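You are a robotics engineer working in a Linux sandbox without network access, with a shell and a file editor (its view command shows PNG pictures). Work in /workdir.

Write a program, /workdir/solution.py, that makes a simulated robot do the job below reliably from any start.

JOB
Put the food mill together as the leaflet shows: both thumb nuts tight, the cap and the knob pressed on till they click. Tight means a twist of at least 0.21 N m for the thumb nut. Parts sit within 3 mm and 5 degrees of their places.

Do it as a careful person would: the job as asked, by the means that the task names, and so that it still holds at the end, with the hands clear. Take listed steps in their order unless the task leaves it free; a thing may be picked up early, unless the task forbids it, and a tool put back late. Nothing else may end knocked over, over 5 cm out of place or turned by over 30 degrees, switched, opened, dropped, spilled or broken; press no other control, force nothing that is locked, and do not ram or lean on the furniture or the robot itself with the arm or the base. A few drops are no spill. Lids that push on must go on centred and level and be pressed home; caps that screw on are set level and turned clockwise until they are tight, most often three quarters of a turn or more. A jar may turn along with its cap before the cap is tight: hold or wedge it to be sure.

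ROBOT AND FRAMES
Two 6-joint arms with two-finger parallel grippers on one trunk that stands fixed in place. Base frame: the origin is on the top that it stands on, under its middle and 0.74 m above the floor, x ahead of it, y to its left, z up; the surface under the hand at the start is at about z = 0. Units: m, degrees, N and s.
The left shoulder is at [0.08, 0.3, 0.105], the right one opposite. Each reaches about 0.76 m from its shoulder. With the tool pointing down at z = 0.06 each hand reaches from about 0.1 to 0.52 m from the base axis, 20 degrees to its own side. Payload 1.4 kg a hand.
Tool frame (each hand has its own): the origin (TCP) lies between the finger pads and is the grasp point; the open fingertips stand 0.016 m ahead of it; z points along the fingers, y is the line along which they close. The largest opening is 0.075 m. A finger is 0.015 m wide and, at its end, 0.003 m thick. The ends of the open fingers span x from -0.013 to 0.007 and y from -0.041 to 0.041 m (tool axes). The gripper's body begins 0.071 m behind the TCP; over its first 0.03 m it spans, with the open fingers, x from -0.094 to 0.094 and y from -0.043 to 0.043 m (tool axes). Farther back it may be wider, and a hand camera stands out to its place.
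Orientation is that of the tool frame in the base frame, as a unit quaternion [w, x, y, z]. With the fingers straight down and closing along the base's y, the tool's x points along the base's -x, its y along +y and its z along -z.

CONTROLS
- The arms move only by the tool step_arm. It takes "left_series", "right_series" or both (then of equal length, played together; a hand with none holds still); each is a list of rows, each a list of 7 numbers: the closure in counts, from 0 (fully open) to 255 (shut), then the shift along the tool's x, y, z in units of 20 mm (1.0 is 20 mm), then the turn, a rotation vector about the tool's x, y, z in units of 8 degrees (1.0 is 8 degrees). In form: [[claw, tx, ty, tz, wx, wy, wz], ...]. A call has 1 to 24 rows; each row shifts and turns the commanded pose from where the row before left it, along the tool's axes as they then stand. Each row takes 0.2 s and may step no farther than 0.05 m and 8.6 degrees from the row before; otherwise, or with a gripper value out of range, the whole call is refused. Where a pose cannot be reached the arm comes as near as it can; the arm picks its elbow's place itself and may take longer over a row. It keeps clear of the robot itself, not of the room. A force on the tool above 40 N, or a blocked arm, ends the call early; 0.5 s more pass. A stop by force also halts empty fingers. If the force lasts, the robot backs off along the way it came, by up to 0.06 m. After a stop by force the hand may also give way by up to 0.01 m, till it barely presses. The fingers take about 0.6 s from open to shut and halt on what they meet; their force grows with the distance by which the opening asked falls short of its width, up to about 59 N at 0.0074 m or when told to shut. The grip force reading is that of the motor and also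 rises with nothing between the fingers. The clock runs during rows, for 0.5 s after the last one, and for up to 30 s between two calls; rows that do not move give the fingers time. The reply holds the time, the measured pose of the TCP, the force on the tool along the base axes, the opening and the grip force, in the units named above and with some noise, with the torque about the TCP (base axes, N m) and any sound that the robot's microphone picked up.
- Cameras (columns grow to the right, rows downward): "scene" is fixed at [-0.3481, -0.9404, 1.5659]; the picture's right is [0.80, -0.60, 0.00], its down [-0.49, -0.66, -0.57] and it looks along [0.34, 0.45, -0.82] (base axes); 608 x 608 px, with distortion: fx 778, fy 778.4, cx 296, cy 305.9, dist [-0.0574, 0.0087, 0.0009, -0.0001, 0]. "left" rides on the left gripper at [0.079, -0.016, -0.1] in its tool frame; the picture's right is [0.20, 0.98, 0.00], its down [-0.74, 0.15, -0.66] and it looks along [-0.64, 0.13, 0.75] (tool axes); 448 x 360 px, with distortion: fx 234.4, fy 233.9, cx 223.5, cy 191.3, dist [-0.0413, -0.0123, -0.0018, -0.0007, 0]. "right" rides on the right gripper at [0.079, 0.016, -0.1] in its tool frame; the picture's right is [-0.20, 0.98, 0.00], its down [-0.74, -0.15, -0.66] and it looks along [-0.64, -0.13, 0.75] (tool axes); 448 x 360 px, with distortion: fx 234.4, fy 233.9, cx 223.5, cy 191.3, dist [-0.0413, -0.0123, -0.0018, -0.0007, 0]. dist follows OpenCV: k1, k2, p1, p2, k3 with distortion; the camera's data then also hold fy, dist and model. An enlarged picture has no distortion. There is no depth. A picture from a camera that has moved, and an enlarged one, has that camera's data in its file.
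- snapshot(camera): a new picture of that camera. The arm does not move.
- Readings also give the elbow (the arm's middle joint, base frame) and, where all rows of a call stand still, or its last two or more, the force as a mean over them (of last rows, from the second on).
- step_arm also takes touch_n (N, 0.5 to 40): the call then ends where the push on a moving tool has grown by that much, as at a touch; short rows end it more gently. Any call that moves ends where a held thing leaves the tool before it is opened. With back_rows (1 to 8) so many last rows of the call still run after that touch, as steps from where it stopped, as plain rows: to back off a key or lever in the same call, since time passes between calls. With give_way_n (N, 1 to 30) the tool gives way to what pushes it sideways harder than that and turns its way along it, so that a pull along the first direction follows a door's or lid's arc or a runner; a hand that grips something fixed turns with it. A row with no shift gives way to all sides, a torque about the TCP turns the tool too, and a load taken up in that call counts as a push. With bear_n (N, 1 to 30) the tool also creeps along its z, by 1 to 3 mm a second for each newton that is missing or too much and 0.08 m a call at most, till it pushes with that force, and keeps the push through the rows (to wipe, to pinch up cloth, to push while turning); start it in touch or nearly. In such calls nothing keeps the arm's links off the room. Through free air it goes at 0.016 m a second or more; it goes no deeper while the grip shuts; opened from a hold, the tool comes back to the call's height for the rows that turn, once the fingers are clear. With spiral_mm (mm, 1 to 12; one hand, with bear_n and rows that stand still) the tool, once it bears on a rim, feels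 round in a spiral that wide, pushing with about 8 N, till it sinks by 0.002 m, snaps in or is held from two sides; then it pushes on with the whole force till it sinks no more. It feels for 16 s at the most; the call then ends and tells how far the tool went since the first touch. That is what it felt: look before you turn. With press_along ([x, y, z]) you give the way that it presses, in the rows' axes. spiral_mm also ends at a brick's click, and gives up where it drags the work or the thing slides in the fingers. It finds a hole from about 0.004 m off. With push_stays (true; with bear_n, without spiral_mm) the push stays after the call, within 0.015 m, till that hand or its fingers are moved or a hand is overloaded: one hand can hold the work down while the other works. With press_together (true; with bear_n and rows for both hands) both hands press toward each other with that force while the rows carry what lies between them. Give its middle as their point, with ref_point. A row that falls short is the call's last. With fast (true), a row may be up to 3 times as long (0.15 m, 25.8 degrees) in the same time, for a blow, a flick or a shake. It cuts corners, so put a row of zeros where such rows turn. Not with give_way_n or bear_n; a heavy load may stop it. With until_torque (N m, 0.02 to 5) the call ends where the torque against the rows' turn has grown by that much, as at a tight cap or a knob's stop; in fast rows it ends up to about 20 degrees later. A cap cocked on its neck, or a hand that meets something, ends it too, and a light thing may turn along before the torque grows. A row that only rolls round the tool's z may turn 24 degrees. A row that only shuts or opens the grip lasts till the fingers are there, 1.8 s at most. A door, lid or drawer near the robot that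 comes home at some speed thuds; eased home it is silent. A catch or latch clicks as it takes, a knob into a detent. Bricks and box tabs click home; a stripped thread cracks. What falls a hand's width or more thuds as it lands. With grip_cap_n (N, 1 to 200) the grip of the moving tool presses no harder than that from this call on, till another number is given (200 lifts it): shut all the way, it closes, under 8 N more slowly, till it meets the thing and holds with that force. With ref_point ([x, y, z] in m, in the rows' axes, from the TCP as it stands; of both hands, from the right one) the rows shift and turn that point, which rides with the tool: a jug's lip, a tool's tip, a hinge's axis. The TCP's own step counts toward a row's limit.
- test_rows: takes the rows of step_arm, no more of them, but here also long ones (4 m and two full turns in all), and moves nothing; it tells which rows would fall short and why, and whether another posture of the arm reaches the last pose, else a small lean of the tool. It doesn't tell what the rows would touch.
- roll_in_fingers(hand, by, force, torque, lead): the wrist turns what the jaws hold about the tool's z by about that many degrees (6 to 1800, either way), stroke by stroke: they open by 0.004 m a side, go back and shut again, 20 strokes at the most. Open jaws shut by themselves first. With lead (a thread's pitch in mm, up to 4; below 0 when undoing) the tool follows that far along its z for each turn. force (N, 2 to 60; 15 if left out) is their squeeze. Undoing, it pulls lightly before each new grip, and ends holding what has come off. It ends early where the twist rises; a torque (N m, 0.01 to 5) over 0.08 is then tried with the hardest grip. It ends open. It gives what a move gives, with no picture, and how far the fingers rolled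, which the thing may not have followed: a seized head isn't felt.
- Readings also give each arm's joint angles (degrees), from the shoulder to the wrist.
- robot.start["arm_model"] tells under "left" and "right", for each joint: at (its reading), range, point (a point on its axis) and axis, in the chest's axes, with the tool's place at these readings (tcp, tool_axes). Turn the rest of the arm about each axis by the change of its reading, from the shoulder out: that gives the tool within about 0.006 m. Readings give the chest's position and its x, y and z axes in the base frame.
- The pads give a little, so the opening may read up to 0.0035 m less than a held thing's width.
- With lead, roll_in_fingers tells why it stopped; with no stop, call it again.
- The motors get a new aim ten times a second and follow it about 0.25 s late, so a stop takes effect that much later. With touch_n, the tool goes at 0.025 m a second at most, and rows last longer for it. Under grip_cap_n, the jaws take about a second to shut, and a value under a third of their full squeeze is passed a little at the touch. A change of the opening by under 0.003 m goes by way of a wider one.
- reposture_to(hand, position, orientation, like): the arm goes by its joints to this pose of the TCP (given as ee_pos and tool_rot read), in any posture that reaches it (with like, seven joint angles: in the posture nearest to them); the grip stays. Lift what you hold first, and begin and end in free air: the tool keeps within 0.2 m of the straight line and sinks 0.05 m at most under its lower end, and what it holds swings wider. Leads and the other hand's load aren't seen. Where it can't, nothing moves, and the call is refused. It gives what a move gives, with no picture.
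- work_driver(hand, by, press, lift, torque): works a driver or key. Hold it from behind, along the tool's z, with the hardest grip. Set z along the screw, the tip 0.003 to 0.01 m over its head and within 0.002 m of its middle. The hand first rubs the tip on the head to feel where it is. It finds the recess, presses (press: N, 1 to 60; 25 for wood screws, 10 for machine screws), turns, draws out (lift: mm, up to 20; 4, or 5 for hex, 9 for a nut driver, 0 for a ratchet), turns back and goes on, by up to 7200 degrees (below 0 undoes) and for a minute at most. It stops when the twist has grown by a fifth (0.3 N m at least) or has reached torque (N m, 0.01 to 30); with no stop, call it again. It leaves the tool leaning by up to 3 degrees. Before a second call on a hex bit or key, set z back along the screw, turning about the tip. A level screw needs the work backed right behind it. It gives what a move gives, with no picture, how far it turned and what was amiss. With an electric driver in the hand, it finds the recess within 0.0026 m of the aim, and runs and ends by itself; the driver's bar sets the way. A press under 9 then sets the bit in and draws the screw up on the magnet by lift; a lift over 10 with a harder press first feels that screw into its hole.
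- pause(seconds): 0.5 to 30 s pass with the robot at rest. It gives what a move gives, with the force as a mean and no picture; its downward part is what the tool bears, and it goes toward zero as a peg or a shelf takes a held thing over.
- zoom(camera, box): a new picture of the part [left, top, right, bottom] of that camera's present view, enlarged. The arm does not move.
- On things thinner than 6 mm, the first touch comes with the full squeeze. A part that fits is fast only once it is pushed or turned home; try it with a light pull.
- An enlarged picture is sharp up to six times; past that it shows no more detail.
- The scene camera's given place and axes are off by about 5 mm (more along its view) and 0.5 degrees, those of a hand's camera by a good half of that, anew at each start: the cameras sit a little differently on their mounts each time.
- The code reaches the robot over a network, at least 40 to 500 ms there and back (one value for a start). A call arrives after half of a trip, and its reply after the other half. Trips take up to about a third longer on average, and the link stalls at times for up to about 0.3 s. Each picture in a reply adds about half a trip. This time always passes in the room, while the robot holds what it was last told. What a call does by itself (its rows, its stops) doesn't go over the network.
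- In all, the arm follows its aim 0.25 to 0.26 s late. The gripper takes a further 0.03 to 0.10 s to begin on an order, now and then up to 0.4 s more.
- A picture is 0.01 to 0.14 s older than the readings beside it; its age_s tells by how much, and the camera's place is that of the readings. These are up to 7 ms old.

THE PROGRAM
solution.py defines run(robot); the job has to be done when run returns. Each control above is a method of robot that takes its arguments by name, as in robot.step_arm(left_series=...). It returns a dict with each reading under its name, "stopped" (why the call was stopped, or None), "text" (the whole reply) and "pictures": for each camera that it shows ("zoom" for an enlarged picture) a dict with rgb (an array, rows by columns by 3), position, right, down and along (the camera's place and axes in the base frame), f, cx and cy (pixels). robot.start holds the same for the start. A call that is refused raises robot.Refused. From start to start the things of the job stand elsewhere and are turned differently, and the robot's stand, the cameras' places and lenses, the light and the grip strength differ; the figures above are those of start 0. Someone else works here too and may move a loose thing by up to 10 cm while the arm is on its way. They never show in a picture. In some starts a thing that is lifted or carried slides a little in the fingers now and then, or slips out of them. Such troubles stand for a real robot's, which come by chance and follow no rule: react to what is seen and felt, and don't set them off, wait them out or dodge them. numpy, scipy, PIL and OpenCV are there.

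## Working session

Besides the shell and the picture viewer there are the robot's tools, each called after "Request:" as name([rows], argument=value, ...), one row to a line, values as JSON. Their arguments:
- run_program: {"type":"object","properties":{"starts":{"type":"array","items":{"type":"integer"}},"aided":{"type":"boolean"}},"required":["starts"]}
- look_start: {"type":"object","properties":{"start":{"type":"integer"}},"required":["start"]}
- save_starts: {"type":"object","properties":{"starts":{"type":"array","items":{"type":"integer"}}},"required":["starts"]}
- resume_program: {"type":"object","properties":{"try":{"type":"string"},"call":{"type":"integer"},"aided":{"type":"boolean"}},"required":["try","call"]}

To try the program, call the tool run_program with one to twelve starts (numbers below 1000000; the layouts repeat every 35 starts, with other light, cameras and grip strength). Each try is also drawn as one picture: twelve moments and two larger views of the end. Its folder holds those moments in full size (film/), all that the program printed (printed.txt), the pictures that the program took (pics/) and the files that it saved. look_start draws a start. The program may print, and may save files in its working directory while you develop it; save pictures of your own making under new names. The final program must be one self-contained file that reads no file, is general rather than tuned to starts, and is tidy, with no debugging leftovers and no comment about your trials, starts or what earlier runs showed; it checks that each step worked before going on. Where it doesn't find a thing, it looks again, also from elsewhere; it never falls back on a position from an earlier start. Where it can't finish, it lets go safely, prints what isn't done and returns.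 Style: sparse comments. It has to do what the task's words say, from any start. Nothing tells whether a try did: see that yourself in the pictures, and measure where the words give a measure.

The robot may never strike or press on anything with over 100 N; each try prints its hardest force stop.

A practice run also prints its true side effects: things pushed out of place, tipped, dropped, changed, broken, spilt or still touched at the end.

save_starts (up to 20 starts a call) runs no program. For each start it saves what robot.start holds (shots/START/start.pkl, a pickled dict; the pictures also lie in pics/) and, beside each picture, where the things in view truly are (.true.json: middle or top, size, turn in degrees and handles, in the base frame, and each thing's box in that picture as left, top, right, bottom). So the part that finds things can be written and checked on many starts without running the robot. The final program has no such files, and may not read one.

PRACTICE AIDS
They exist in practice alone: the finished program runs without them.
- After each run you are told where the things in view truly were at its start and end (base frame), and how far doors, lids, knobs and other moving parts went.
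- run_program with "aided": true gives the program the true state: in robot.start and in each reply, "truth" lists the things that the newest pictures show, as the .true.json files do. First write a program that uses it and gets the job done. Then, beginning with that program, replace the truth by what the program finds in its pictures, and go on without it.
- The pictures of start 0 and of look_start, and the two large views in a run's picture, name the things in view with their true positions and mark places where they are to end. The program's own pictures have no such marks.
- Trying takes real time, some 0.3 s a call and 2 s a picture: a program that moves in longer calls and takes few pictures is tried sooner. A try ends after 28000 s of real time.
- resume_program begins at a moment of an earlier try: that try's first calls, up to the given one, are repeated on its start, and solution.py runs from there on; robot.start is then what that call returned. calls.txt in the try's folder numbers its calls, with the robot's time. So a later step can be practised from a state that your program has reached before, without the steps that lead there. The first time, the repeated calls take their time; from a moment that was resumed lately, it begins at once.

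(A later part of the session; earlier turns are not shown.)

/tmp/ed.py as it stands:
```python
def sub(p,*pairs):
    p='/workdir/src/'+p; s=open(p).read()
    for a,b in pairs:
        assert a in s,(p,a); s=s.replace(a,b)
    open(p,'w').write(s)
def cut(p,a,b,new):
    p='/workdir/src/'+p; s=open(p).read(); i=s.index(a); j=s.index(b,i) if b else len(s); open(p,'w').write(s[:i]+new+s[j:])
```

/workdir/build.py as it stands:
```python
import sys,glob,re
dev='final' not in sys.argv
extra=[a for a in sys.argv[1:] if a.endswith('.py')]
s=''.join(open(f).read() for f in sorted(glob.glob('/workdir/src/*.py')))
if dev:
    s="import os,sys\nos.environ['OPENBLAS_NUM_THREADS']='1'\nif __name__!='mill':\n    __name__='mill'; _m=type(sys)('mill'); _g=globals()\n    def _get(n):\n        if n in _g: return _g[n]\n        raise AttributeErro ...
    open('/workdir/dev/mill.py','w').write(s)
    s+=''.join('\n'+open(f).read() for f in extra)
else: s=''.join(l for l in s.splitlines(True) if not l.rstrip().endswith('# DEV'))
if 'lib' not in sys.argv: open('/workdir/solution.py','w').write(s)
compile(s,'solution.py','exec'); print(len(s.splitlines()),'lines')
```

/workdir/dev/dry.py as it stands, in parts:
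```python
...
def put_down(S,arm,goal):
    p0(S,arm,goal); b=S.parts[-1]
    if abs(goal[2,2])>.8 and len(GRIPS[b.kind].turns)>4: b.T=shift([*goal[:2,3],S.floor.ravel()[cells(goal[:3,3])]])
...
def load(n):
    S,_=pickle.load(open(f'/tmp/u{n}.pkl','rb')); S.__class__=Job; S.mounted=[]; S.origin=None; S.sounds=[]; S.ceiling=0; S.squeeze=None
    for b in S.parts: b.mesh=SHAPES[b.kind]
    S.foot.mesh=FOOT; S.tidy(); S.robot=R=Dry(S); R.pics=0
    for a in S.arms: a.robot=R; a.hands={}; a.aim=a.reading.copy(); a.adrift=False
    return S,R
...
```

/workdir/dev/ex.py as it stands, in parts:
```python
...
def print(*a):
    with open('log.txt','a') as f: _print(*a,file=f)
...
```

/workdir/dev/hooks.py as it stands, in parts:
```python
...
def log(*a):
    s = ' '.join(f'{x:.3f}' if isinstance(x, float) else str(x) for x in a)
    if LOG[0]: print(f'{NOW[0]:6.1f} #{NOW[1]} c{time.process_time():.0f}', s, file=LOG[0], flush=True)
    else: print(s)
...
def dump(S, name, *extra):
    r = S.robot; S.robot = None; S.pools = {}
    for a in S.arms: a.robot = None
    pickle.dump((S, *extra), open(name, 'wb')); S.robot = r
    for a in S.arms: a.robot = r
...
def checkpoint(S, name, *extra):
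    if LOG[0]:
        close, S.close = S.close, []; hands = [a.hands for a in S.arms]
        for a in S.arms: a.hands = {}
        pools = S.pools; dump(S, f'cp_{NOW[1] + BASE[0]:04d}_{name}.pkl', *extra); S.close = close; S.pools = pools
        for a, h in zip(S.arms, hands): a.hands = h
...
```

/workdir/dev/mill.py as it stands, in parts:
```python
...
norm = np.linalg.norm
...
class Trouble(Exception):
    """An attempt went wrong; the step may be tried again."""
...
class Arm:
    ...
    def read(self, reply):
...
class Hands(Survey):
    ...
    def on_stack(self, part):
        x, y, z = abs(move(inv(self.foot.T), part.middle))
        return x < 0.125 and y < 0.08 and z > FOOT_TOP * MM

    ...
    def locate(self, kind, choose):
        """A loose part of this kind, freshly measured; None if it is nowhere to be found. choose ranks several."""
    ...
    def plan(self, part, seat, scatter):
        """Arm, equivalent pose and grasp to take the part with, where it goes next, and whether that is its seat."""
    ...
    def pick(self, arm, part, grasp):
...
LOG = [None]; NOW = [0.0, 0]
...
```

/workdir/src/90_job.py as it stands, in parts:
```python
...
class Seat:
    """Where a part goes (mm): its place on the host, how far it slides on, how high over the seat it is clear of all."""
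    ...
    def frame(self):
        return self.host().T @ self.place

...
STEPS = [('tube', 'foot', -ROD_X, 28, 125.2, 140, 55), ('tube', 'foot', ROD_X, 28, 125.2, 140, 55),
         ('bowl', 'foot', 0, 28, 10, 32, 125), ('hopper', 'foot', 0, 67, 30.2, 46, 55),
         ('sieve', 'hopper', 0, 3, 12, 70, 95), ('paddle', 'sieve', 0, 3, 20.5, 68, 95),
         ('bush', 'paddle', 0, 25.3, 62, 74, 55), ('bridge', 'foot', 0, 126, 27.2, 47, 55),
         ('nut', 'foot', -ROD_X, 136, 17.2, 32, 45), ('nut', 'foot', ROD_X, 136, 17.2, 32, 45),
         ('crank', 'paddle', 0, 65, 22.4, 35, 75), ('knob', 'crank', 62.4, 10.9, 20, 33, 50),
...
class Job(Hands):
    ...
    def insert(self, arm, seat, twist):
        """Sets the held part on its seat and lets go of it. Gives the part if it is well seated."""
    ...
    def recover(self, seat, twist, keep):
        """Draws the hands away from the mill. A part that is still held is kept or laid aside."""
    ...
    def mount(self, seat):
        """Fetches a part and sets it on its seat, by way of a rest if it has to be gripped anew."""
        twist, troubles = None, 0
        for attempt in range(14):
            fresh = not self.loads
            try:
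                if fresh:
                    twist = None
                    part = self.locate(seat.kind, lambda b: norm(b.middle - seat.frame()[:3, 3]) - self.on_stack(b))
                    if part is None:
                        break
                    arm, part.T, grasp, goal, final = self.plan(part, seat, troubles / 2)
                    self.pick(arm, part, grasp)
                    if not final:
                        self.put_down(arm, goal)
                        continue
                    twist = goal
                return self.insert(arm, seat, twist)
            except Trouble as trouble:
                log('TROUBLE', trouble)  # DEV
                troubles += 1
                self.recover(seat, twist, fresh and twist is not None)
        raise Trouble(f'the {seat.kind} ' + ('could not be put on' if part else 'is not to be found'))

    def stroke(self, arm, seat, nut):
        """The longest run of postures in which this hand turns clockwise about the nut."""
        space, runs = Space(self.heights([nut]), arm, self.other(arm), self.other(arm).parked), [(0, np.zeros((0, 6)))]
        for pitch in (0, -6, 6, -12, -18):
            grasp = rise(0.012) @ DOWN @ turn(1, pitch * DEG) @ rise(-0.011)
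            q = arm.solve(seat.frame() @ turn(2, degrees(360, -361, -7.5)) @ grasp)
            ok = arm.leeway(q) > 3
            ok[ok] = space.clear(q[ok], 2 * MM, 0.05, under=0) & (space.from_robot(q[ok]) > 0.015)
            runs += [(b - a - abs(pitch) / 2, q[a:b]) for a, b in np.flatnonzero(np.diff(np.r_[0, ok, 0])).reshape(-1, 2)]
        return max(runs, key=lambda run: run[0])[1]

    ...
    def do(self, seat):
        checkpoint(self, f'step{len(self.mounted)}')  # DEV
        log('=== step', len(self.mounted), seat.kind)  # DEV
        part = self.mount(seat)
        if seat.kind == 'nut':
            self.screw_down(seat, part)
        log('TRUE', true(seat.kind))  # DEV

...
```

```bash
cd /workdir; tail -15 runs/017_start1/log.txt | cut -c1-200; tail -8 runs/017_start3/log.txt | cut -c1-200; cat src/70_survey.py
```

```text
  File "solution.py", line 2215, in run
    job.assemble()
    ~~~~~~~~~~~~^^
  File "solution.py", line 2191, in assemble
    self.do(Seat(self, *step))
    ~~~~~~~^^^^^^^^^^^^^^^^^^^
  File "solution.py", line 2194, in do
    checkpoint(self, f'step{len(self.mounted)}')  # DEV
    ~~~~~~~~~~^^^^^^^^^^^^^^^^^^^^^^^^^^^^^^^^^^
  File "solution.py", line 2324, in checkpoint
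    close, S.close = S.close, []; hands = [a.hands for a in S.arms]
                     ^^^^^^^
AttributeError: 'Job' object has no attribute 'close'

 188.9 #100 c57 END
    checkpoint(self, f'step{len(self.mounted)}')  # DEV
    ~~~~~~~~~~^^^^^^^^^^^^^^^^^^^^^^^^^^^^^^^^^^
  File "solution.py", line 2324, in checkpoint
    close, S.close = S.close, []; hands = [a.hands for a in S.arms]
                     ^^^^^^^
AttributeError: 'Job' object has no attribute 'close'

 159.0 #98 c56 END


# ---------------------------------------------------------------- finding the parts

SHOWN, GROUND, FOREIGN, DARK, PALE, RED, TAN = 1 << np.arange(7, dtype=np.uint8)


def leaning(tilts, step=15, spins=(0,)):
    """Attitudes with these tilts toward all sides, about a step apart, each at these spins (degrees)."""
    counts = [max(round(360 * np.sin(tilt * DEG) / step), 1) for tilt in tilts]
    sides = [turn(2, np.arange(n) * 2 * np.pi / n) for n in counts]
    leans = np.vstack([Z @ turn(1, tilt * DEG) @ inv(Z) for Z, tilt in zip(sides, tilts)])
    return each(leans, turn(2, np.multiply(spins, DEG)))


def rolled(rolls, yaws):
    return each(turn(2, np.multiply(yaws, DEG)), turn(0, np.multiply(rolls, DEG)))


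# Per kind: its tint and, for each way to lie, the blot that it makes (height, half length, radius in mm) and its attitudes.
LOOKS = {
    'bowl': (PALE, [(38, 0, 60, leaning([0, 8], 8))]),
    'bridge': (RED, [(15, 104, 12, rolled([0, 90], np.arange(-6, 7, 1.5)))]),
    'hopper': (FOREIGN, [(52, 0, 72, leaning([0, 9], 9, range(0, 180, 4)))]),
    'sieve': (PALE, [(4, 0, 44, leaning([0, 7, 14, 21, 153], 7))]),
    'paddle': (DARK, [(10, 0, 34, leaning([0, 8, 16, 24, 32, 62], 9, range(0, 180, 12)))]),
    'tube': (DARK, [(60, 0, 10, leaning([0])), (11, 38, 10, turn(2, degrees(-10, 11, 4)) @ turn(1, np.pi / 2))]),
    'crank': (PALE, [(18, 30, 11, rolled([0, 90, -90], np.r_[-15:16:5, 165:196:5]))]),
    'knob': (TAN, [(20, 0, 12, leaning([0, 79, 180]))]),
    'bush': (PALE, [(26, 0, 11, leaning([0])), (14, 0, 12, leaning([35, 90]))]),
    'nut': (DARK, [(10, 0, 12, leaning([0, 18, 35, 90, 145, 180], 18))]),
    'cap': (RED, [(9, 0, 10, leaning([0, 35, 90, 180], 20))]),
}
COUNTS = {kind: 2 if kind in ('tube', 'nut') else 1 for kind in LOOKS}


def hues(rgb):
    """Red over green, blue over green and brightness, as logarithms."""
    r, g, b = np.moveaxis(np.log(cv2.blur(rgb, (3, 3)).astype(np.float32) + 6), -1, 0)
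    return np.dstack([r - g, b - g, (r + g + b) / 3])


def grow(mask, by):
    size = np.ones((2 * abs(by) + 1,) * 2, np.uint8)
    return (cv2.dilate if by > 0 else cv2.erode)(np.uint8(mask), size) > 0


def facing(view, point):
    """How well a view shows this point: its pixels per mm there, 0 if hidden."""
    P = move(inv(view.T), point)
    u = view.pixel(P)
    if P[2] < 0.03 or not view.shows(u, 6) or not view.flags[int(u[1]), int(u[0])] & SHOWN:
        return 0.0
    return view.f * MM / norm(P)


class Survey(Sight):
    """Knows where the parts lie and how high everything else is."""

    def sample_wood(self, views):
        spots = move(self.board.T, rng.uniform([-0.4, -0.15, 0], [0.4, -0.1, 0], (900, 3)))
        found = {}
        for view in views:
            u = view.project(spots)
            x, y = u[view.shows(u)].astype(int).T
            found.setdefault(view.arm, []).append(hues(view.rgb)[y, x][view.mask(view.obstacles(()))[y, x] == 0])
        overall = np.median(np.vstack([c for some in found.values() for c in some]), axis=0)
        self.wood = {arm: np.median(np.vstack(some + [[overall] * 50]), axis=0) for arm, some in found.items()}

    def shows_board(self, view, z):
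        back = np.linalg.inv(view.on_level(z)).astype(np.float32)
        v, u = np.indices(view.size[::-1], np.float32)
        x, y, w = [a * u + b * v + c for a, b, c in back]
        return (w > 0) & (self.floor.ravel()[cells(np.dstack([x, y]) / np.maximum(w, 0.1)[..., None])] > 0)

    def tint(self, view):
        """Sorts the view's pixels by colour."""
        warm, blue, light = np.moveaxis(hues(view.rgb) - self.wood[view.arm].astype(np.float32), -1, 0)
        board, rim = self.shows_board(view, 0) | self.shows_board(view, BOARD_TOP * MM), int(view.f / 80) + 1
        plain = (blue > -0.14) & (blue < 0.1) & (warm < 0.17) & (light > -1.15)
        green, wood = (warm < -0.33) & grow(board, rim), (blue - warm < 0.15) & ~grow(board, -rim)
        ground = plain & (green | wood | grow(board, rim) & ~grow(board, -rim))
        _, labels, stats, _ = cv2.connectedComponentsWithStats(np.uint8(grow(ground, -1)), connectivity=4)
        wide = (labels > 0) & (stats[labels, cv2.CC_STAT_AREA] > 1500)
        shown = ~grow(view.mask(view.obstacles(())), 2) & (view.rgb.max(2) > 0)
        red = warm > 0.35
        view.flags = shown * (SHOWN + GROUND * wide + FOREIGN * ~ground + RED * red
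                              + DARK * (~ground & ~red & (light < -0.45))
                              + PALE * (~ground & ~red & (light > -0.15) & (blue > 0.03))
                              + TAN * ((blue < -0.13) & (warm > -0.12) & ~red & (light > -0.9)))
        return view

    def carve(self, views):
        """Lowers the clutter wherever bare ground was seen through the air."""
        heights = np.full(GRID, 1.0, np.float32)
        for z in np.array([130, 100, 80, 64, 48, 36, 26, BOARD_TOP, 8, 0]) * MM:
            votes, looks = np.zeros((2, *GRID), np.uint8)
            for flags in (overhead(view, view.flags, z) for view in views if view.arm):
                votes += flags & GROUND > 0
                looks += flags & SHOWN
            heights[(votes > looks // 5) & (z > self.floor - MM)] = z
        self.unseen = np.minimum(self.unseen, heights)
        self.tidy()

    def tidy(self):
        """Takes what is known out of the clutter. Nothing is taken to rise steeply from open ground."""
        known = self.shadow(self.standing())
        for arm in self.arms:
            known |= norm(places() - arm.base[:2], axis=-1) < 0.075
        clutter = cv2.morphologyEx(self.unseen * ~known, cv2.MORPH_OPEN, np.ones((3, 3)))
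        inland = cv2.distanceTransform(np.uint8(clutter > self.floor + MM), cv2.DIST_L2, 5) * CELL
        self.clutter = np.minimum(clutter, 0.065 + 2 * inland).clip(self.floor)
        self.slopes = np.minimum(clutter, 1.3 * inland).clip(self.floor)

    def shadow(self, bodies):
        """The ground that these bodies hide."""
        under = stamp(np.zeros(GRID), bodies) > 0
        return grow(under, 4) | grow(under, 12) & (self.floor > 0)

    def tour(self, arm, spots, most, seen):
        """Pictures that together show the spots from several sides. seen: the cameras that looked before."""
        space = self.space(arm)
        q, cameras = self.pool(arm)
        k = rng.permutation(len(q))[:2500]
        k = k[space.clear(q[k], 0.02, load=self.loads.get(arm))][:700]
        q, cameras = q[k], np.concatenate([cameras[k], np.reshape(seen, (-1, 4, 4))])
        P = move(inv(cameras), spots)
        x, y, rays = P[..., 0] / P[..., 2], P[..., 1] / P[..., 2], unit(cameras[:, None, :3, 3] - spots)
        worth = ((P[..., 2] > 0.1) & (abs(x) < 0.85) & (abs(y + 0.48) < 0.28) & (rays[..., 2] > 0.5)
                 ) * np.clip((0.46 - norm(P, axis=2)) / 0.16, 0, 1)
        want, chosen = np.ones_like(worth), []

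        def spend(k):
            want[:] *= 1 - worth[k] * (0.4 + 0.6 * np.clip(1 - angle(rays, rays[k]) / (35 * DEG), 0, 1))

        for k in range(len(q), len(cameras)):
            spend(k)
        for _ in range(most if len(q) else 0):
            gains = (worth * want).sum(1)[:len(q)]
            if gains.max() < 0.022 * len(spots):
                break
            chosen.append(gains.argmax())
            spend(chosen[-1])
        views = []
        while chosen:
            k = min(chosen, key=lambda k: abs((q[k] - arm.q) * [2, 1, 1, 1, 1, 1]).max())
            chosen.remove(k)
            if self.go(arm, q[k], space):
                views.append(self.snap(arm))
        return views

    def shares(self, views, flag, height):
        """Per cell: the share of the views that show this flag at this height over the ground."""
        share = 0
        for floor in (0, BOARD_TOP * MM):
            hits, looks = np.zeros((2, *GRID), np.uint8)
            for view in views:
                flags = overhead(view, view.unknown, floor + height)
                hits += flags & flag > 0
                looks += flags & SHOWN
            share = share + hits / (looks + np.float32(0.7)) * (abs(self.floor - floor) < MM)
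        return share

    def blots(self, views, bare, tint, height, half, radius):
        """Places and bearings at which most views show such a blot amid bare ground."""
        step = 1 + (half + radius > 30)
        share, bare = (cv2.resize(np.float32(m), None, fx=1 / step, fy=1 / step, interpolation=cv2.INTER_AREA)
                       for m in (self.shares(views, tint, height * MM), bare))
        n = int((half + radius + 24) * MM / (step * CELL))
        around = (np.moveaxis(np.indices((2 * n + 1,) * 2), 0, -1) - n) * step * CELL / MM
        best, bearing = np.full((2, *share.shape), -1, np.float32)
        for yaw in degrees(0, 180, 5 if half else 180):
            x, y = np.moveaxis(around @ turn(2, yaw)[:2, :2], -1, 0)
            gap = np.hypot(np.maximum(abs(x) - half, 0), y) - radius
            inner, outer = (np.float32(m / m.sum()) for m in (gap < 0, (gap > 10) & (gap < 22)))
            score = cv2.filter2D(share, -1, inner - 0.7 * outer) * np.minimum(cv2.filter2D(bare, -1, outer) / 0.4, 1)
            bearing[score > best] = yaw
            best = np.maximum(best, score)
        apart = 2 * int((half + radius) * MM / (step * CELL)) + 1
        peaks = np.argwhere((best == cv2.dilate(best, np.ones((apart, apart)))) & (best > 0.12))
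        return [(float(best[i, j]), CORNER + CELL * (step * np.array([i, j]) + (step - 1) / 2), float(bearing[i, j]))
                for i, j in peaks]

    def likeness(self, body, views, others):
        """How well the views bear the body out, by its edges and by its tint."""
        scores = []
        for view in views:
            outline = Outline(view, body, others, 120)
            if len(outline) > 8 and outline.share > 0.3:
                outline.seek(3, view.rgb)
                x, y = np.round((outline.u * 3 + outline.u.mean(0)) / 4).astype(int).T
                share = (view.flags[y, x] & LOOKS[body.kind][0] > 0).mean()
                scores.append(outline.agreement().mean() * min(0.5 + share, 1))
        return np.sum(scores) / (len(scores) + 0.25)

    def fit(self, body, views, others, reaches, spread, tilt, count=100):
        """Fits the body to copies of the views; reaches in mm."""
        views = [copy.copy(view) for view in views]
        freedoms = [loose([body], body.middle, spread, tilt)] + [loose([v], v.T[:3, 3], 0.6, 0.2) for v in views]
        align([(v, body) for v in views], freedoms, reaches, others, count=count)
        return views

    def witnesses(self, views, kind, point, others, most=5):
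        """The views that show such a part here best, from different sides."""
        probe, chosen = Body(SHAPES[kind], shift(point - SHAPES[kind].middle)), []
        for view in sorted(views, key=lambda v: -facing(v, point)):
            if facing(view, point) and len(chosen) < most \
                    and all(angle(view.T[:3, 3] - point, v.T[:3, 3] - point) > 12 * DEG for v in chosen) \
                    and Outline(view, probe, others, 40).share > 0.55:
                chosen.append(view)
        return chosen

    def guesses(self, kind, attitudes, place, views):
        """The likeliest poses for a part that lies near this place, with their votes."""
        mesh = SHAPES[kind]
        grain = (3 if mesh.radius > 0.04 else 2) * MM
        poses = shift([*place, 0]) @ attitudes @ shift(-mesh.middle)
        poses = rise(-(poses[:, 2, :3] @ mesh.points.T).min(1) - poses[:, 2, 3]) @ poses
        ground = self.floor.ravel()[cells(place + lattice(mesh.radius + 0.01, mesh.radius / 3)[:, :2])]
        heights = np.arange(ground.min(), ground.max() + (0.013 if kind in ('bridge', 'crank') else MM), 4 * MM)
        shifts = lattice(6 * grain, grain, heights)
        score = np.mean([votes(v, mesh, poses, shifts, grain, v.unknown & SHOWN == 0) for v in views], axis=0)
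        best, out = score.max(1) - 0.8 * score.mean(), []
        for k in np.argsort(-best)[:40]:
            if len(out) < 4 and all(angle(poses[k, :3, 2], T[:3, 2]) > 12 * DEG for _, T in out):
                out.append((float(best[k]), shift(shifts[score[k].argmax()]) @ poses[k]))
        return [guess for guess in out if guess[0] > 0.7 * out[0][0]]

    def recognise(self, kind, poses, views, others):
        """The best fit that starts from one of these poses, and its likeness."""
        tried = []
        for T in poses:
            body = Body(SHAPES[kind], T, kind)
            near = [b for b in others if norm(b.middle - body.middle) < b.mesh.radius + 0.2]
            tried.append((body, self.likeness(body, self.fit(body, views, near, (4, 2.5, 1.2), 3, 3), near)))
        return max(tried, key=lambda found: found[1])

    def search(self, kind, views, count=1, near=None, but=()):
        """Finds so many parts of a kind that are not known yet."""
        tint, ways = LOOKS[kind]
        others, suspects, found = self.standing(but), [], []
        for view in views:
            view.unknown = view.flags * ~grow(view.mask(view.obstacles(others)), 1)
        bare = grow(self.shares(views, GROUND, 0) > 0.2, 1)
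        blots = [(*blot, way) for way in ways for blot in self.blots(views, bare, tint, *way[:3])]
        blots = [b for b in blots if (near is None or norm(b[1] - near[:2]) < 0.16)
                 and (abs((b[1] - self.board.middle[:2]) @ self.board.T[:2, :2]) < [0.62, 0.33]).all()]
        blots.sort(key=lambda blot: -blot[0])
        for strength, place, yaw, (height, *_, attitudes) in blots[:4 if SHAPES[kind].radius > 0.04 else 20]:
            if sum(s[0] > 0.42 for s in suspects) >= count + 1 or strength < 0.25 * blots[0][0]:
                break
            among = self.witnesses(views, kind, np.r_[place, self.floor.ravel()[cells(place)] + height * MM], others)
            if among:
                guesses = self.guesses(kind, turn(2, yaw) @ attitudes, place, among)
                mesh = SHAPES[kind]
                around = move(guesses[0][1], mesh.middle) + (mesh.radius + 4 * MM) * turn(2, degrees(0, 360, 15))[:, :3, 0]
                score = (guesses[0][0] + 0.2 * strength) * min(0.3 + bare.ravel()[cells(around)].mean(), 1)
                suspects.append((score, strength, [T for _, T in guesses], among))
        for score, strength, poses, among in sorted(suspects, key=lambda s: -s[0])[:count + 2]:
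            body, likeness = self.recognise(kind, poses, among, others)
            log('  blot', kind, strength, body.middle, float(score), float(likeness), len(among), len(suspects))  # DEV
            if likeness > 0.42:
                found.append((likeness + 2 * score, body))
        bodies = []
        for _, body in sorted(found, key=lambda f: -f[0]):
            if len(bodies) < count and all(norm(body.middle - b.middle) > 0.018 for b in bodies + others):
                bodies.append(body)
        return bodies

    def missing(self):
        held = self.parts + list(self.loads.values())
        return [(kind, n) for kind in COUNTS for n in [COUNTS[kind] - sum(b.kind == kind for b in held)] if n]

    def spots(self):
        return move(self.board.T, np.mgrid[-0.55:0.56:0.025, -0.17:0.26:0.025, 0.01:0.02].reshape(3, -1).T)

    def take_stock(self, views, near=None):
        self.carve([self.tint(view) for view in views])
        for kind, count in self.missing():
            self.parts += self.search(kind, views, count, near)
        self.tidy()

    def get_bearings(self):
        """Calibrates the arms and finds the parts."""
        self.rise_from_start()
        views = []
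        for bearings in ((-80, -50, -20, 10, 40, 68), (-65, -35, -5, 25, 55, 85)):
            for arm in self.arms:
                self.park(self.other(arm))
                own = self.sweep(arm, bearings)
                self.calibrate_lens(arm, own)
                views += own
                self.park(arm)
            views.append(self.snap(None))
            if self.find_foot(views):
                break
        else:
            raise Trouble('the foot of the mill is not to be seen')
        self.calibrate(views, [(40, 28), (20, 14), (7, 4)])
        self.sample_wood(views)
        self.carve([self.tint(view) for view in views])
        for arm in self.arms:
            views += self.tour(arm, self.spots(), 11, [view.T for view in views if view.arm])
            self.park(arm)
        if self.calibrate(views, [(16, 10), (7, 5), (4, 3)]) < 0.4:
            raise Trouble('the arms could not be calibrated')
        self.unseen = np.maximum(self.unseen, np.float32(0.16))
        self.take_stock(views)
        self.ceiling = 0.0
```

```bash
cd /workdir && cat > /tmp/e1.py <<'EOF'
exec(open('/tmp/ed.py').read())
s=open('/workdir/dev/hooks.py').read()
s=s.replace("close, S.close = S.close, []; hands =","hands =").replace("; S.close = close; S.pools","; S.pools")
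open('/workdir/dev/hooks.py','w').write(s)
cut('90_job.py',"        twist, troubles = None, 0\n","    def stroke(",'''        twist, troubles, upset, fresh = None, 0, False, True
        for attempt in range(14):
            try:
                if upset:
                    self.recover(seat, twist, fresh and twist is not None)
                upset, fresh = False, not self.loads
                if fresh:
                    twist = None
                    part = self.locate(seat.kind, lambda b: norm(b.middle - seat.frame()[:3, 3]) - self.on_stack(b))
                    if part is None:
                        raise Trouble(f'the {seat.kind} is not to be found')
                    arm, part.T, grasp, goal, final = self.plan(part, seat, troubles / 2)
                    self.pick(arm, part, grasp)
                    if not final:
                        self.put_down(arm, goal)
                        continue
                    twist = goal
                return self.insert(arm, seat, twist)
            except Trouble as trouble:
                log('TROUBLE', trouble)  # DEV
                upset, troubles, reason = True, troubles + 1, str(trouble)
                if reason.endswith('to be found'):
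                    raise
        self.recover(seat, twist, False)
        raise Trouble(f'the {seat.kind} could not be put on')

''')
EOF
cat /tmp/ed.py; python /tmp/e1.py; python build.py; cat dev/dry.py
```

```text
def sub(p,*pairs):
    p='/workdir/src/'+p; s=open(p).read()
    for a,b in pairs:
        assert a in s,(p,a); s=s.replace(a,b)
    open(p,'w').write(s)
def cut(p,a,b,new):
    p='/workdir/src/'+p; s=open(p).read(); i=s.index(a); j=s.index(b,i) if b else len(s); open(p,'w').write(s[:i]+new+s[j:])
2348 lines
import sys; sys.path.insert(0,'/workdir/dev')
import mill; from mill import *
L=[]; mill.log=lambda *a:L.append(a) or (V and print(*a))
V='-v' in sys.argv
class Dry:
    class Refused(Exception): pass
    def __init__(s,S): s.S=S; s.q={a.name:a.reading.copy() for a in S.arms}; s.cmd=dict(s.q); s.w={a.name:.075 for a in S.arms}; s.t=0; s.n=0; s.kind=None; s.strokes=0
    def reply(s,stopped=None,heard=None):
        r=dict(stopped=stopped,text='',heard=heard); s.n+=1; s.t+=.3
        for a in s.S.arms:
            q=s.q[a.name]; j=q/DEG; g=-a.side
            r.update({a.name+'_joint angles':[g*j[0],j[1],0,j[2],j[3],g*j[4]+90,g*j[5]],a.name+'_ee_pos':a.chain(q)[-1][:3,3]-a.drift,a.name+'_gripper_width':s.w[a.name],a.name+'_ft_force':[0,0,0],a.name+'_moment':[0,0,0]})
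        return r
    def step_arm(s,fast=False,until_torque=None,grip_cap_n=None,**k):
        (key,rows),=k.items(); a=next(a for a in s.S.arms if key.startswith(a.name)); T=a.chain(s.cmd[a.name])[-1]; m=3 if fast else 1
        assert 0<len(rows)<=24
        for r in rows:
            assert norm(r[1:4])*.02<=.05*m and norm(r[4:])*8<=8.6*m,r
            T=T@pose(Rotation.from_rotvec(np.array(r[4:])*8*DEG).as_matrix(),np.array(r[1:4])*.02)
            s.cmd[a.name]=c=a.solve(T); s.q[a.name]=np.clip(s.q[a.name],c-BAND,c+BAND)
        assert not np.isnan(s.q[a.name]).any(); s.t+=.2*len(rows)+.5
        s.w[a.name]=GRIPS[s.kind].width if rows[-1][0]==255 else .075*(1-rows[-1][0]/255)
        if until_torque:
            s.strokes+=len(rows)
            if s.strokes>100: s.strokes=0; s.cmd[a.name]=s.q[a.name]; return s.reply('torque')
        return s.reply(heard='snap' if s.kind in('cap','knob') and a in s.S.loads and s.S.height(a,s.seat)<0 else None)
    def test_rows(s,**k): return dict(text='')
    def reposture_to(s,hand,**k): s.cmd[hand]=np.clip(s.q[hand],LOW+DEG,HIGH-DEG); s.t+=1; return s.reply()
mill.best_step=lambda *a:np.eye(4); mill.align=lambda *a,**k:[]; mill.agreement=lambda o:1.0
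def snap(S,arm,box=None):
    v=copy.copy(S.wholes[arm]); v.T=arm.tool()@arm.lens if arm else S.scene_fix@v.T; v.arm=arm; v.flags=None; S.robot.t+=.3; S.robot.pics+=1; return v
Job.snap=snap; Job.tint=lambda S,v:v; Job.likeness=lambda *a:1.0; Job.carve=lambda S,v:S.tidy(); Job.guesses=lambda *a:[]
Job.recognise=lambda S,kind,poses,*a:(Body(SHAPES[kind],poses[0],kind),1.0)
def seated(S,arm,seat,part,bottom=0):
    S.measure(arm,part,seat); carry([part],rise(bottom-S.offset(seat,part)[1].mean())); return True
Job.seated=seated
t0=Job.tighten; Job.tighten=lambda *a:t0(*a) or True
p0=Job.put_down
def put_down(S,arm,goal):
    p0(S,arm,goal); b=S.parts[-1]
    if abs(goal[2,2])>.8 and len(GRIPS[b.kind].turns)>4: b.T=shift([*goal[:2,3],S.floor.ravel()[cells(goal[:3,3])]])
Job.put_down=put_down
l0=Job.let_go
def let_go(S,arm):
    b=l0(S,arm)
    if b.kind in('cap','knob') and S.on_stack(b): carry([b],rise(-S.offset(S.robot.seat,b)[1].mean()))
    return b
Job.let_go=let_go
def load(n):
    S,_=pickle.load(open(f'/tmp/u{n}.pkl','rb')); S.__class__=Job; S.mounted=[]; S.origin=None; S.sounds=[]; S.ceiling=0; S.squeeze=None
    for b in S.parts: b.mesh=SHAPES[b.kind]
    S.foot.mesh=FOOT; S.tidy(); S.robot=R=Dry(S); R.pics=0
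    for a in S.arms: a.robot=R; a.hands={}; a.aim=a.reading.copy(); a.adrift=False
    return S,R
if __name__=='__main__':
  for n in [int(a) for a in sys.argv[1:] if a.isdigit()]:
    S,R=load(n); out=[]; c0=time.process_time()
    for step in STEPS:
        R.seat=seat=Seat(S,*step); R.kind=seat.kind; L.clear(); bad=''
        try: S.do(seat)
        except Trouble as e:
            bad='FAIL'; S.loads.clear(); b=next((b for b in S.parts if b.kind==seat.kind and b not in S.mounted),None)
            if b: b.T=seat.frame(); S.mounted.append(b)
            else: S.mounted.append(Body(SHAPES[seat.kind],seat.frame(),seat.kind)); S.parts.append(S.mounted[-1])
        out.append(seat.kind+':'+''.join(f"{x[3][0]}{x[6]:.0f}{'' if x[-1] is None else '!'}{'' if x[4] else '>'}" if x[0]=='plan' and np.isfinite(x[2]) else f's{x[1][0]}{x[2]}' if x[0]=='stroke' else '' for x in L)+bad+''.join({f'[{x[1]}]' for x in L if x[0]=='TROUBLE'}))
    S.stand_clear()
    print(n,f'cpu {time.process_time()-c0:.0f} t {R.t:.0f} calls {R.n} pics {R.pics}',' '.join(out),flush=True)
```

```bash
cd /workdir && cat > /tmp/e1.py <<'EOF'
exec(open('/tmp/ed.py').read())
sub('90_job.py',("""                        raise Trouble(f'the {seat.kind} is not to be found')
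""","""                        break
"""),("""                upset, troubles, reason = True, troubles + 1, str(trouble)
                if reason.endswith('to be found'):
                    raise
        self.recover(seat, twist, False)
        raise Trouble(f'the {seat.kind} could not be put on')
""","""                upset, troubles = True, troubles + 1
        self.recover(seat, twist, False)
        raise Trouble(f'the {seat.kind} ' + ('could not be put on' if part else 'is not to be found'))
"""),("twist, troubles, upset, fresh = None, 0, False, True","part, twist, troubles, upset, fresh = None, None, 0, False, True"))
EOF
python /tmp/e1.py; python build.py; mkdir -p /tmp/dry && cd /tmp/dry && cat > /tmp/d2.py <<'EOF'
import sys; sys.path.insert(0,'/workdir/dev'); sys.argv=['x']
import dry; from dry import *
mill.LOG[0]=open('log.txt','w')
mill.keep_fit=lambda *a:None
S,R=load(4)
for step in STEPS[:2]:
    R.seat=seat=Seat(S,*step); R.kind=seat.kind; S.do(seat)
print(os.listdir('.'))
EOF
timeout 300 python /tmp/d2.py
```

```text
2346 lines
['log.txt', 'cp_0000_hover_tube.pkl', 'cp_0000_step0.pkl', 'cp_0000_step1.pkl']
```

Request:
run_program(starts=[1,3,4,5,6,8,9], aided=true)

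```text
start 1: the program ran to its end; ended at 1645 s after 895 calls; force stops 0; side effects: none; picture: runs/018_start1/film.png
truly, at the start (base frame, m): catch bowl middle [0.392, -0.207, 0.039], turned -90.0 degrees; spacer tube middle [0.272, -0.147, 0.064], turned -90.0 degrees; spacer tube middle [0.207, -0.147, 0.064], turned -90.0 degrees; mill hopper middle [0.38, 0.323, 0.046], turned -90.0 degrees; sieve disc middle [0.198, 0.261, 0.028], turned -98.0 degrees; mill paddle middle [0.136, 0.391, 0.045], turned 75.0 degrees; thrust bush middle [0.122, 0.02, 0.014], turned 127.0 degrees; mill bridge middle [0.412, 0.038, 0.031], turned -90.0 degrees; mill crank middle [0.393, -0.337, 0.042], turned 0.0 degrees; thumb nut middle [0.109, -0.119, 0.009], turned 24.0 degrees; thumb nut middle [0.416, -0.397, 0.009], turned 76.0 degrees; spindle cap middle [0.182, -0.364, 0.025], turned 103.0 degrees; yellow t-shirt middle [0.608, -0.29, 0.039]; shirt basket middle [0.599, -0.3, 0.033], turned -90.0 degrees; mill leaflet middle [0.597, 0.124, 0.133], turned -91.0 degrees; red napkin middle [0.353, 0.562, 0.035]
truly, at the end (base frame, m): catch bowl middle [0.257, 0.038, 0.051], turned -25.0 degrees; spacer tube middle [0.256, -0.064, 0.075], turned -77.0 degrees; mill hopper middle [0.257, 0.039, 0.097], turned -91.0 degrees; sieve disc middle [0.257, 0.04, 0.082], turned -173.0 degrees; mill paddle middle [0.257, 0.039, 0.117], turned -90.0 degrees; thrust bush middle [0.257, 0.039, 0.113], turned 156.0 degrees; mill bridge middle [0.257, 0.038, 0.132], turned -90.0 degrees; mill crank middle [0.256, 0.07, 0.154], turned 91.0 degrees; thumb nut middle [0.257, 0.14, 0.146], turned -50.0 degrees; thumb nut middle [0.257, -0.064, 0.146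], turned -125.0 degrees; spindle cap middle [0.257, 0.039, 0.16], turned -1.0 degrees; crank knob middle [0.256, 0.102, 0.169], turned 121.0 degrees; red napkin middle [0.353, 0.562, 0.035]; mill foot middle [0.257, 0.038, 0.085], turned -90.0 degrees; blue tea towel middle [0.407, 0.594, 0.019]; linen basket middle [0.427, 0.573, 0.033], turned 0.0 degrees
The food mill is put together.

start 3: the program ran to its end; ended at 1160 s after 659 calls; force stops 0; side effects: none; picture: runs/018_start3/film.png
truly, at the start (base frame, m): catch bowl middle [0.392, -0.507, 0.039], turned -90.0 degrees; spacer tube middle [0.272, -0.447, 0.064], turned -90.0 degrees; spacer tube middle [0.207, -0.447, 0.064], turned -90.0 degrees; mill hopper middle [0.38, 0.023, 0.046], turned -90.0 degrees; sieve disc middle [0.19, -0.065, 0.028], turned -16.0 degrees; mill paddle middle [0.127, 0.095, 0.045], turned 93.0 degrees; thrust bush middle [0.135, -0.536, 0.014], turned -92.0 degrees; mill bridge middle [0.412, -0.262, 0.031], turned -90.0 degrees; mill crank middle [0.393, -0.637, 0.042], turned 0.0 degrees; thumb nut middle [0.178, -0.647, 0.025], turned 160.0 degrees; thumb nut middle [0.267, -0.636, 0.025], turned 82.0 degrees; spindle cap middle [0.244, -0.718, 0.009], turned 168.0 degrees; crank knob middle [0.369, -0.726, 0.021], turned 151.0 degrees; blue tea towel middle [0.407, 0.294, 0.019]; red napkin middle [0.353, 0.262, 0.035]; linen basket middle [0.427, 0.273, 0.033], turned 0.0 degrees
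truly, at the end (base frame, m): catch bowl middle [0.257, -0.262, 0.051], turned 43.0 degrees; spacer tube middle [0.256, -0.16, 0.076], turned -33.0 degrees; spacer tube middle [0.257, -0.364, 0.076], turned -68.0 degrees; mill hopper middle [0.257, -0.262, 0.098], turned -90.0 degrees; sieve disc middle [0.256, -0.26, 0.083], turned -66.0 degrees; mill paddle middle [0.283, -0.279, 0.123], turned -153.0 degrees; thrust bush middle [0.135, -0.536, 0.014], turned -92.0 degrees; mill bridge middle [0.412, -0.262, 0.031], turned -90.0 degrees; mill crank middle [0.392, -0.637, 0.042], turned 0.0 degrees; thumb nut middle [0.178, -0.647, 0.025], turned 160.0 degrees; thumb nut middle [0.267, -0.636, 0.025], turned 82.0 degrees; spindle cap middle [0.244, -0.718, 0.009], turned 168.0 degrees; crank knob middle [0.369, -0.726, 0.021], turned 151.0 degrees; mill foot middle [0.257, -0.262, 0.085], turned -90.0 degrees; mill board middle [0.322, -0.262, 0.016], turned -90.0 degrees; red napkin middle [0.353, 0.262, 0.035]
Not done: the paddle is not to be found. Parts still to be put on: paddle, bush, bridge, nut, nut, crank, knob, cap.

start 4: the program ran to its end; ended at 1035 s after 465 calls; force stops 0; side effects: none; picture: runs/018_start4/film.png
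truly, at the start (base frame, m): catch bowl middle [0.392, -0.507, 0.039], turned -90.0 degrees; spacer tube middle [0.272, -0.447, 0.064], turned -90.0 degrees; spacer tube middle [0.207, -0.447, 0.064], turned -90.0 degrees; mill hopper middle [0.38, 0.023, 0.046], turned -90.0 degrees; sieve disc middle [0.232, -0.057, 0.028], turned -90.0 degrees; mill paddle middle [0.185, 0.11, 0.059], turned 6.0 degrees; thrust bush middle [0.252, -0.517, 0.03], turned 168.0 degrees; mill bridge middle [0.412, -0.262, 0.031], turned -90.0 degrees; mill crank middle [0.393, -0.637, 0.042], turned 0.0 degrees; thumb nut middle [0.41, -0.717, 0.009], turned 124.0 degrees; thumb nut middle [0.153, -0.498, 0.012], turned -19.0 degrees; spindle cap middle [0.122, -0.626, 0.009], turned -148.0 degrees; crank knob middle [0.217, -0.572, 0.037], turned 55.0 degrees; blue tea towel middle [0.407, 0.294, 0.019]; red napkin middle [0.353, 0.262, 0.035]; linen basket middle [0.427, 0.273, 0.033], turned 0.0 degrees
truly, at the end (base frame, m): catch bowl middle [0.257, -0.263, 0.051], turned 43.0 degrees; spacer tube middle [0.257, -0.364, 0.076], turned -63.0 degrees; mill hopper middle [0.257, -0.263, 0.074], turned -176.0 degrees; sieve disc middle [0.232, -0.057, 0.028], turned -90.0 degrees; mill paddle middle [0.185, 0.11, 0.059], turned 6.0 degrees; thrust bush middle [0.252, -0.517, 0.03], turned 168.0 degrees; mill bridge middle [0.412, -0.262, 0.031], turned -90.0 degrees; mill crank middle [0.392, -0.637, 0.042], turned 0.0 degrees; thumb nut middle [0.41, -0.717, 0.009], turned 124.0 degrees; thumb nut middle [0.153, -0.498, 0.012], turned -19.0 degrees; spindle cap middle [0.122, -0.626, 0.009], turned -148.0 degrees; crank knob middle [0.217, -0.572, 0.037], turned 55.0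 degrees; mill foot middle [0.257, -0.262, 0.085], turned -90.0 degrees; red napkin middle [0.353, 0.262, 0.035]; mill board middle [0.322, -0.262, 0.016], turned -90.0 degrees; blue tea towel middle [0.407, 0.294, 0.019]
Not done: the hopper is not to be found. Parts still to be put on: hopper, sieve, paddle, bush, bridge, nut, nut, crank, knob, cap.

start 5: the program ran to its end; ended at 2089 s after 1146 calls; force stops 3, the hardest at 42 N; side effects: none; picture: runs/018_start5/film.png
truly, at the start (base frame, m): catch bowl middle [0.392, -0.507, 0.039], turned -90.0 degrees; spacer tube middle [0.272, -0.447, 0.064], turned -90.0 degrees; spacer tube middle [0.207, -0.447, 0.064], turned -90.0 degrees; mill hopper middle [0.38, 0.023, 0.046], turned -90.0 degrees; sieve disc middle [0.144, 0.018, 0.022], turned 87.0 degrees; mill paddle middle [0.197, 0.179, 0.045], turned 157.0 degrees; thrust bush middle [0.138, -0.526, 0.011], turned 79.0 degrees; mill bridge middle [0.412, -0.262, 0.031], turned -90.0 degrees; mill crank middle [0.393, -0.637, 0.042], turned 0.0 degrees; thumb nut middle [0.362, -0.376, 0.025], turned 135.0 degrees; thumb nut middle [0.154, -0.565, 0.012], turned 158.0 degrees; spindle cap middle [0.105, -0.505, 0.009], turned -91.0 degrees; crank knob middle [0.279, -0.542, 0.037], turned 119.0 degrees; red napkin middle [0.353, 0.262, 0.035]; blue tea towel middle [0.407, 0.294, 0.019]; linen basket middle [0.427, 0.273, 0.033], turned 0.0 degrees
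truly, at the end (base frame, m): catch bowl middle [0.255, -0.261, 0.051], turned 37.0 degrees; spacer tube middle [0.255, -0.158, 0.076], turned -19.0 degrees; spacer tube middle [0.255, -0.363, 0.076], turned -50.0 degrees; mill hopper middle [0.254, -0.26, 0.098], turned -90.0 degrees; sieve disc middle [0.253, -0.26, 0.083], turned 36.0 degrees; mill paddle middle [0.252, -0.261, 0.117], turned -174.0 degrees; thrust bush middle [0.252, -0.261, 0.113], turned -66.0 degrees; mill bridge middle [0.365, -0.233, 0.021], turned -86.0 degrees; mill crank middle [0.392, -0.637, 0.042], turned 0.0 degrees; thumb nut middle [0.361, -0.376, 0.025], turned 135.0 degrees; thumb nut middle [0.154, -0.565, 0.012], turned 157.0 degrees; spindle cap middle [0.105, -0.505, 0.009], turned -91.0 degrees; crank knob middle [0.278, -0.542, 0.037], turned 119.0 degrees; mill foot middle [0.255, -0.261, 0.085], turned -90.0 degrees; mill board middle [0.321, -0.262, 0.016], turned -90.0 degrees; red napkin middle [0.353, 0.262, 0.035]
Not done: the bridge could not be put on. Parts still to be put on: bridge, nut, nut, crank, knob, cap.

start 6: the program ran to its end; ended at 2304 s after 1234 calls; force stops 0; side effects: none; picture: runs/018_start6/film.png
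truly, at the start (base frame, m): catch bowl middle [0.392, -0.507, 0.039], turned -90.0 degrees; spacer tube middle [0.272, -0.447, 0.064], turned -90.0 degrees; spacer tube middle [0.207, -0.447, 0.064], turned -90.0 degrees; mill hopper middle [0.38, 0.023, 0.046], turned -90.0 degrees; sieve disc middle [0.159, 0.14, 0.026], turned 98.0 degrees; mill paddle middle [0.116, -0.008, 0.043], turned 73.0 degrees; thrust bush middle [0.177, -0.647, 0.03], turned -173.0 degrees; mill bridge middle [0.412, -0.262, 0.031], turned -90.0 degrees; mill crank middle [0.393, -0.637, 0.042], turned 0.0 degrees; thumb nut middle [0.214, -0.545, 0.025], turned 41.0 degrees; thumb nut middle [0.148, -0.493, 0.009], turned -144.0 degrees; spindle cap middle [0.357, -0.695, 0.009], turned 114.0 degrees; crank knob middle [0.29, -0.712, 0.021], turned 45.0 degrees; red napkin middle [0.353, 0.262, 0.035]; blue tea towel middle [0.407, 0.294, 0.019]; linen basket middle [0.427, 0.273, 0.033], turned 0.0 degrees
truly, at the end (base frame, m): catch bowl middle [0.258, -0.262, 0.051], turned 38.0 degrees; spacer tube middle [0.258, -0.16, 0.075], turned -20.0 degrees; spacer tube middle [0.258, -0.364, 0.075], turned -63.0 degrees; mill hopper middle [0.258, -0.262, 0.097], turned -90.0 degrees; sieve disc middle [0.258, -0.263, 0.082], turned 114.0 degrees; mill paddle middle [0.258, -0.262, 0.117], turned -1.0 degrees; thrust bush middle [0.258, -0.261, 0.113], turned -87.0 degrees; mill bridge middle [0.258, -0.263, 0.132], turned -90.0 degrees; mill crank middle [0.257, -0.232, 0.154], turned 90.0 degrees; thumb nut middle [0.258, -0.364, 0.146], turned 54.0 degrees; thumb nut middle [0.257, -0.16, 0.146], turned 25.0 degrees; spindle cap middle [0.356, -0.695, 0.009], turned 114.0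 degrees; mill foot middle [0.258, -0.262, 0.085], turned -90.0 degrees; mill board middle [0.322, -0.262, 0.016], turned -90.0 degrees; red napkin middle [0.353, 0.262, 0.035]; pitted date middle [0.239, 0.572, 0.019], turned -3.0 degrees
Not done: the cap could not be put on. Parts still to be put on: cap.

start 8: the program ran to its end; ended at 1597 s after 912 calls; force stops 0; side effects: none; picture: runs/018_start8/film.png
truly, at the start (base frame, m): catch bowl middle [0.392, -0.507, 0.039], turned -90.0 degrees; spacer tube middle [0.272, -0.447, 0.064], turned -90.0 degrees; spacer tube middle [0.207, -0.447, 0.064], turned -90.0 degrees; mill hopper middle [0.38, 0.023, 0.046], turned -90.0 degrees; sieve disc middle [0.232, -0.057, 0.028], turned -90.0 degrees; mill paddle middle [0.208, 0.13, 0.059], turned -75.0 degrees; thrust bush middle [0.472, -0.379, 0.03], turned 123.0 degrees; mill bridge middle [0.412, -0.262, 0.031], turned -90.0 degrees; mill crank middle [0.393, -0.637, 0.042], turned 0.0 degrees; thumb nut middle [0.436, -0.701, 0.009], turned 124.0 degrees; thumb nut middle [0.138, -0.563, 0.015], turned -87.0 degrees; spindle cap middle [0.245, -0.654, 0.025], turned 114.0 degrees; crank knob middle [0.17, -0.645, 0.037], turned 38.0 degrees; blue tea towel middle [0.407, 0.294, 0.019]; red napkin middle [0.353, 0.262, 0.035]; linen basket middle [0.427, 0.273, 0.033], turned 0.0 degrees
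truly, at the end (base frame, m): catch bowl middle [0.258, -0.262, 0.051], turned 45.0 degrees; spacer tube middle [0.257, -0.16, 0.075], turned -14.0 degrees; spacer tube middle [0.258, -0.364, 0.075], turned -62.0 degrees; mill hopper middle [0.257, -0.263, 0.097], turned -90.0 degrees; sieve disc middle [0.256, -0.264, 0.082], turned -139.0 degrees; mill paddle middle [0.256, -0.264, 0.117], turned -179.0 degrees; thrust bush middle [0.256, -0.264, 0.113], turned -160.0 degrees; mill bridge middle [0.257, -0.263, 0.132], turned -90.0 degrees; mill crank middle [0.255, -0.233, 0.154], turned 91.0 degrees; thumb nut middle [0.257, -0.364, 0.146], turned -5.0 degrees; thumb nut middle [0.257, -0.16, 0.146], turned 175.0 degrees; spindle cap middle [0.256, -0.264, 0.16], turned -169.0 degrees; crank knob middle [0.254, -0.201, 0.169], turned 132.0 degrees; mill foot middle [0.257, -0.262, 0.085], turned -90.0 degrees; mill board middle [0.322, -0.262, 0.016], turned -90.0 degrees; red napkin middle [0.353, 0.262, 0.035]
The food mill is put together.

start 9: the program ran to its end; ended at 1735 s after 962 calls; force stops 1, the hardest at 40 N; side effects: none; picture: runs/018_start9/film.png
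truly, at the start (base frame, m): catch bowl middle [0.392, -0.507, 0.039], turned -90.0 degrees; spacer tube middle [0.272, -0.447, 0.064], turned -90.0 degrees; spacer tube middle [0.207, -0.447, 0.064], turned -90.0 degrees; mill hopper middle [0.38, 0.023, 0.046], turned -90.0 degrees; sieve disc middle [0.205, -0.041, 0.028], turned 76.0 degrees; mill paddle middle [0.138, 0.108, 0.045], turned -125.0 degrees; thrust bush middle [0.444, -0.691, 0.014], turned 81.0 degrees; mill bridge middle [0.412, -0.262, 0.031], turned -90.0 degrees; mill crank middle [0.393, -0.637, 0.042], turned 0.0 degrees; thumb nut middle [0.256, -0.574, 0.025], turned -116.0 degrees; thumb nut middle [0.397, -0.707, 0.009], turned 35.0 degrees; spindle cap middle [0.459, -0.372, 0.025], turned -21.0 degrees; crank knob middle [0.325, -0.789, 0.015], turned 10.0 degrees; red napkin middle [0.353, 0.262, 0.035]; blue tea towel middle [0.407, 0.294, 0.019]; linen basket middle [0.427, 0.273, 0.033], turned 0.0 degrees
truly, at the end (base frame, m): catch bowl middle [0.257, -0.262, 0.051], turned 35.0 degrees; spacer tube middle [0.257, -0.16, 0.075], turned -28.0 degrees; mill hopper middle [0.257, -0.262, 0.097], turned -90.0 degrees; sieve disc middle [0.255, -0.263, 0.082], turned 30.0 degrees; mill paddle middle [0.255, -0.262, 0.118], turned 176.0 degrees; thrust bush middle [0.255, -0.263, 0.113], turned 136.0 degrees; mill bridge middle [0.256, -0.263, 0.132], turned -90.0 degrees; mill crank middle [0.288, -0.264, 0.149], turned -4.0 degrees; thumb nut middle [0.257, -0.16, 0.146], turned -65.0 degrees; thumb nut middle [0.257, -0.364, 0.146], turned 10.0 degrees; spindle cap middle [0.459, -0.372, 0.025], turned -21.0 degrees; crank knob middle [0.211, -0.032, 0.037], turned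 -88.0 degrees; red napkin middle [0.353, 0.262, 0.035]; blue tea towel middle [0.407, 0.294, 0.019]; linen basket middle [0.427, 0.273, 0.033], turned 0.0 degrees; green dish cloth middle [0.489, 0.277, 0.032]
Not done: the knob could not be put on. Parts still to be put on: knob, cap.
While standing clear: the right arm was stopped on its way.
```

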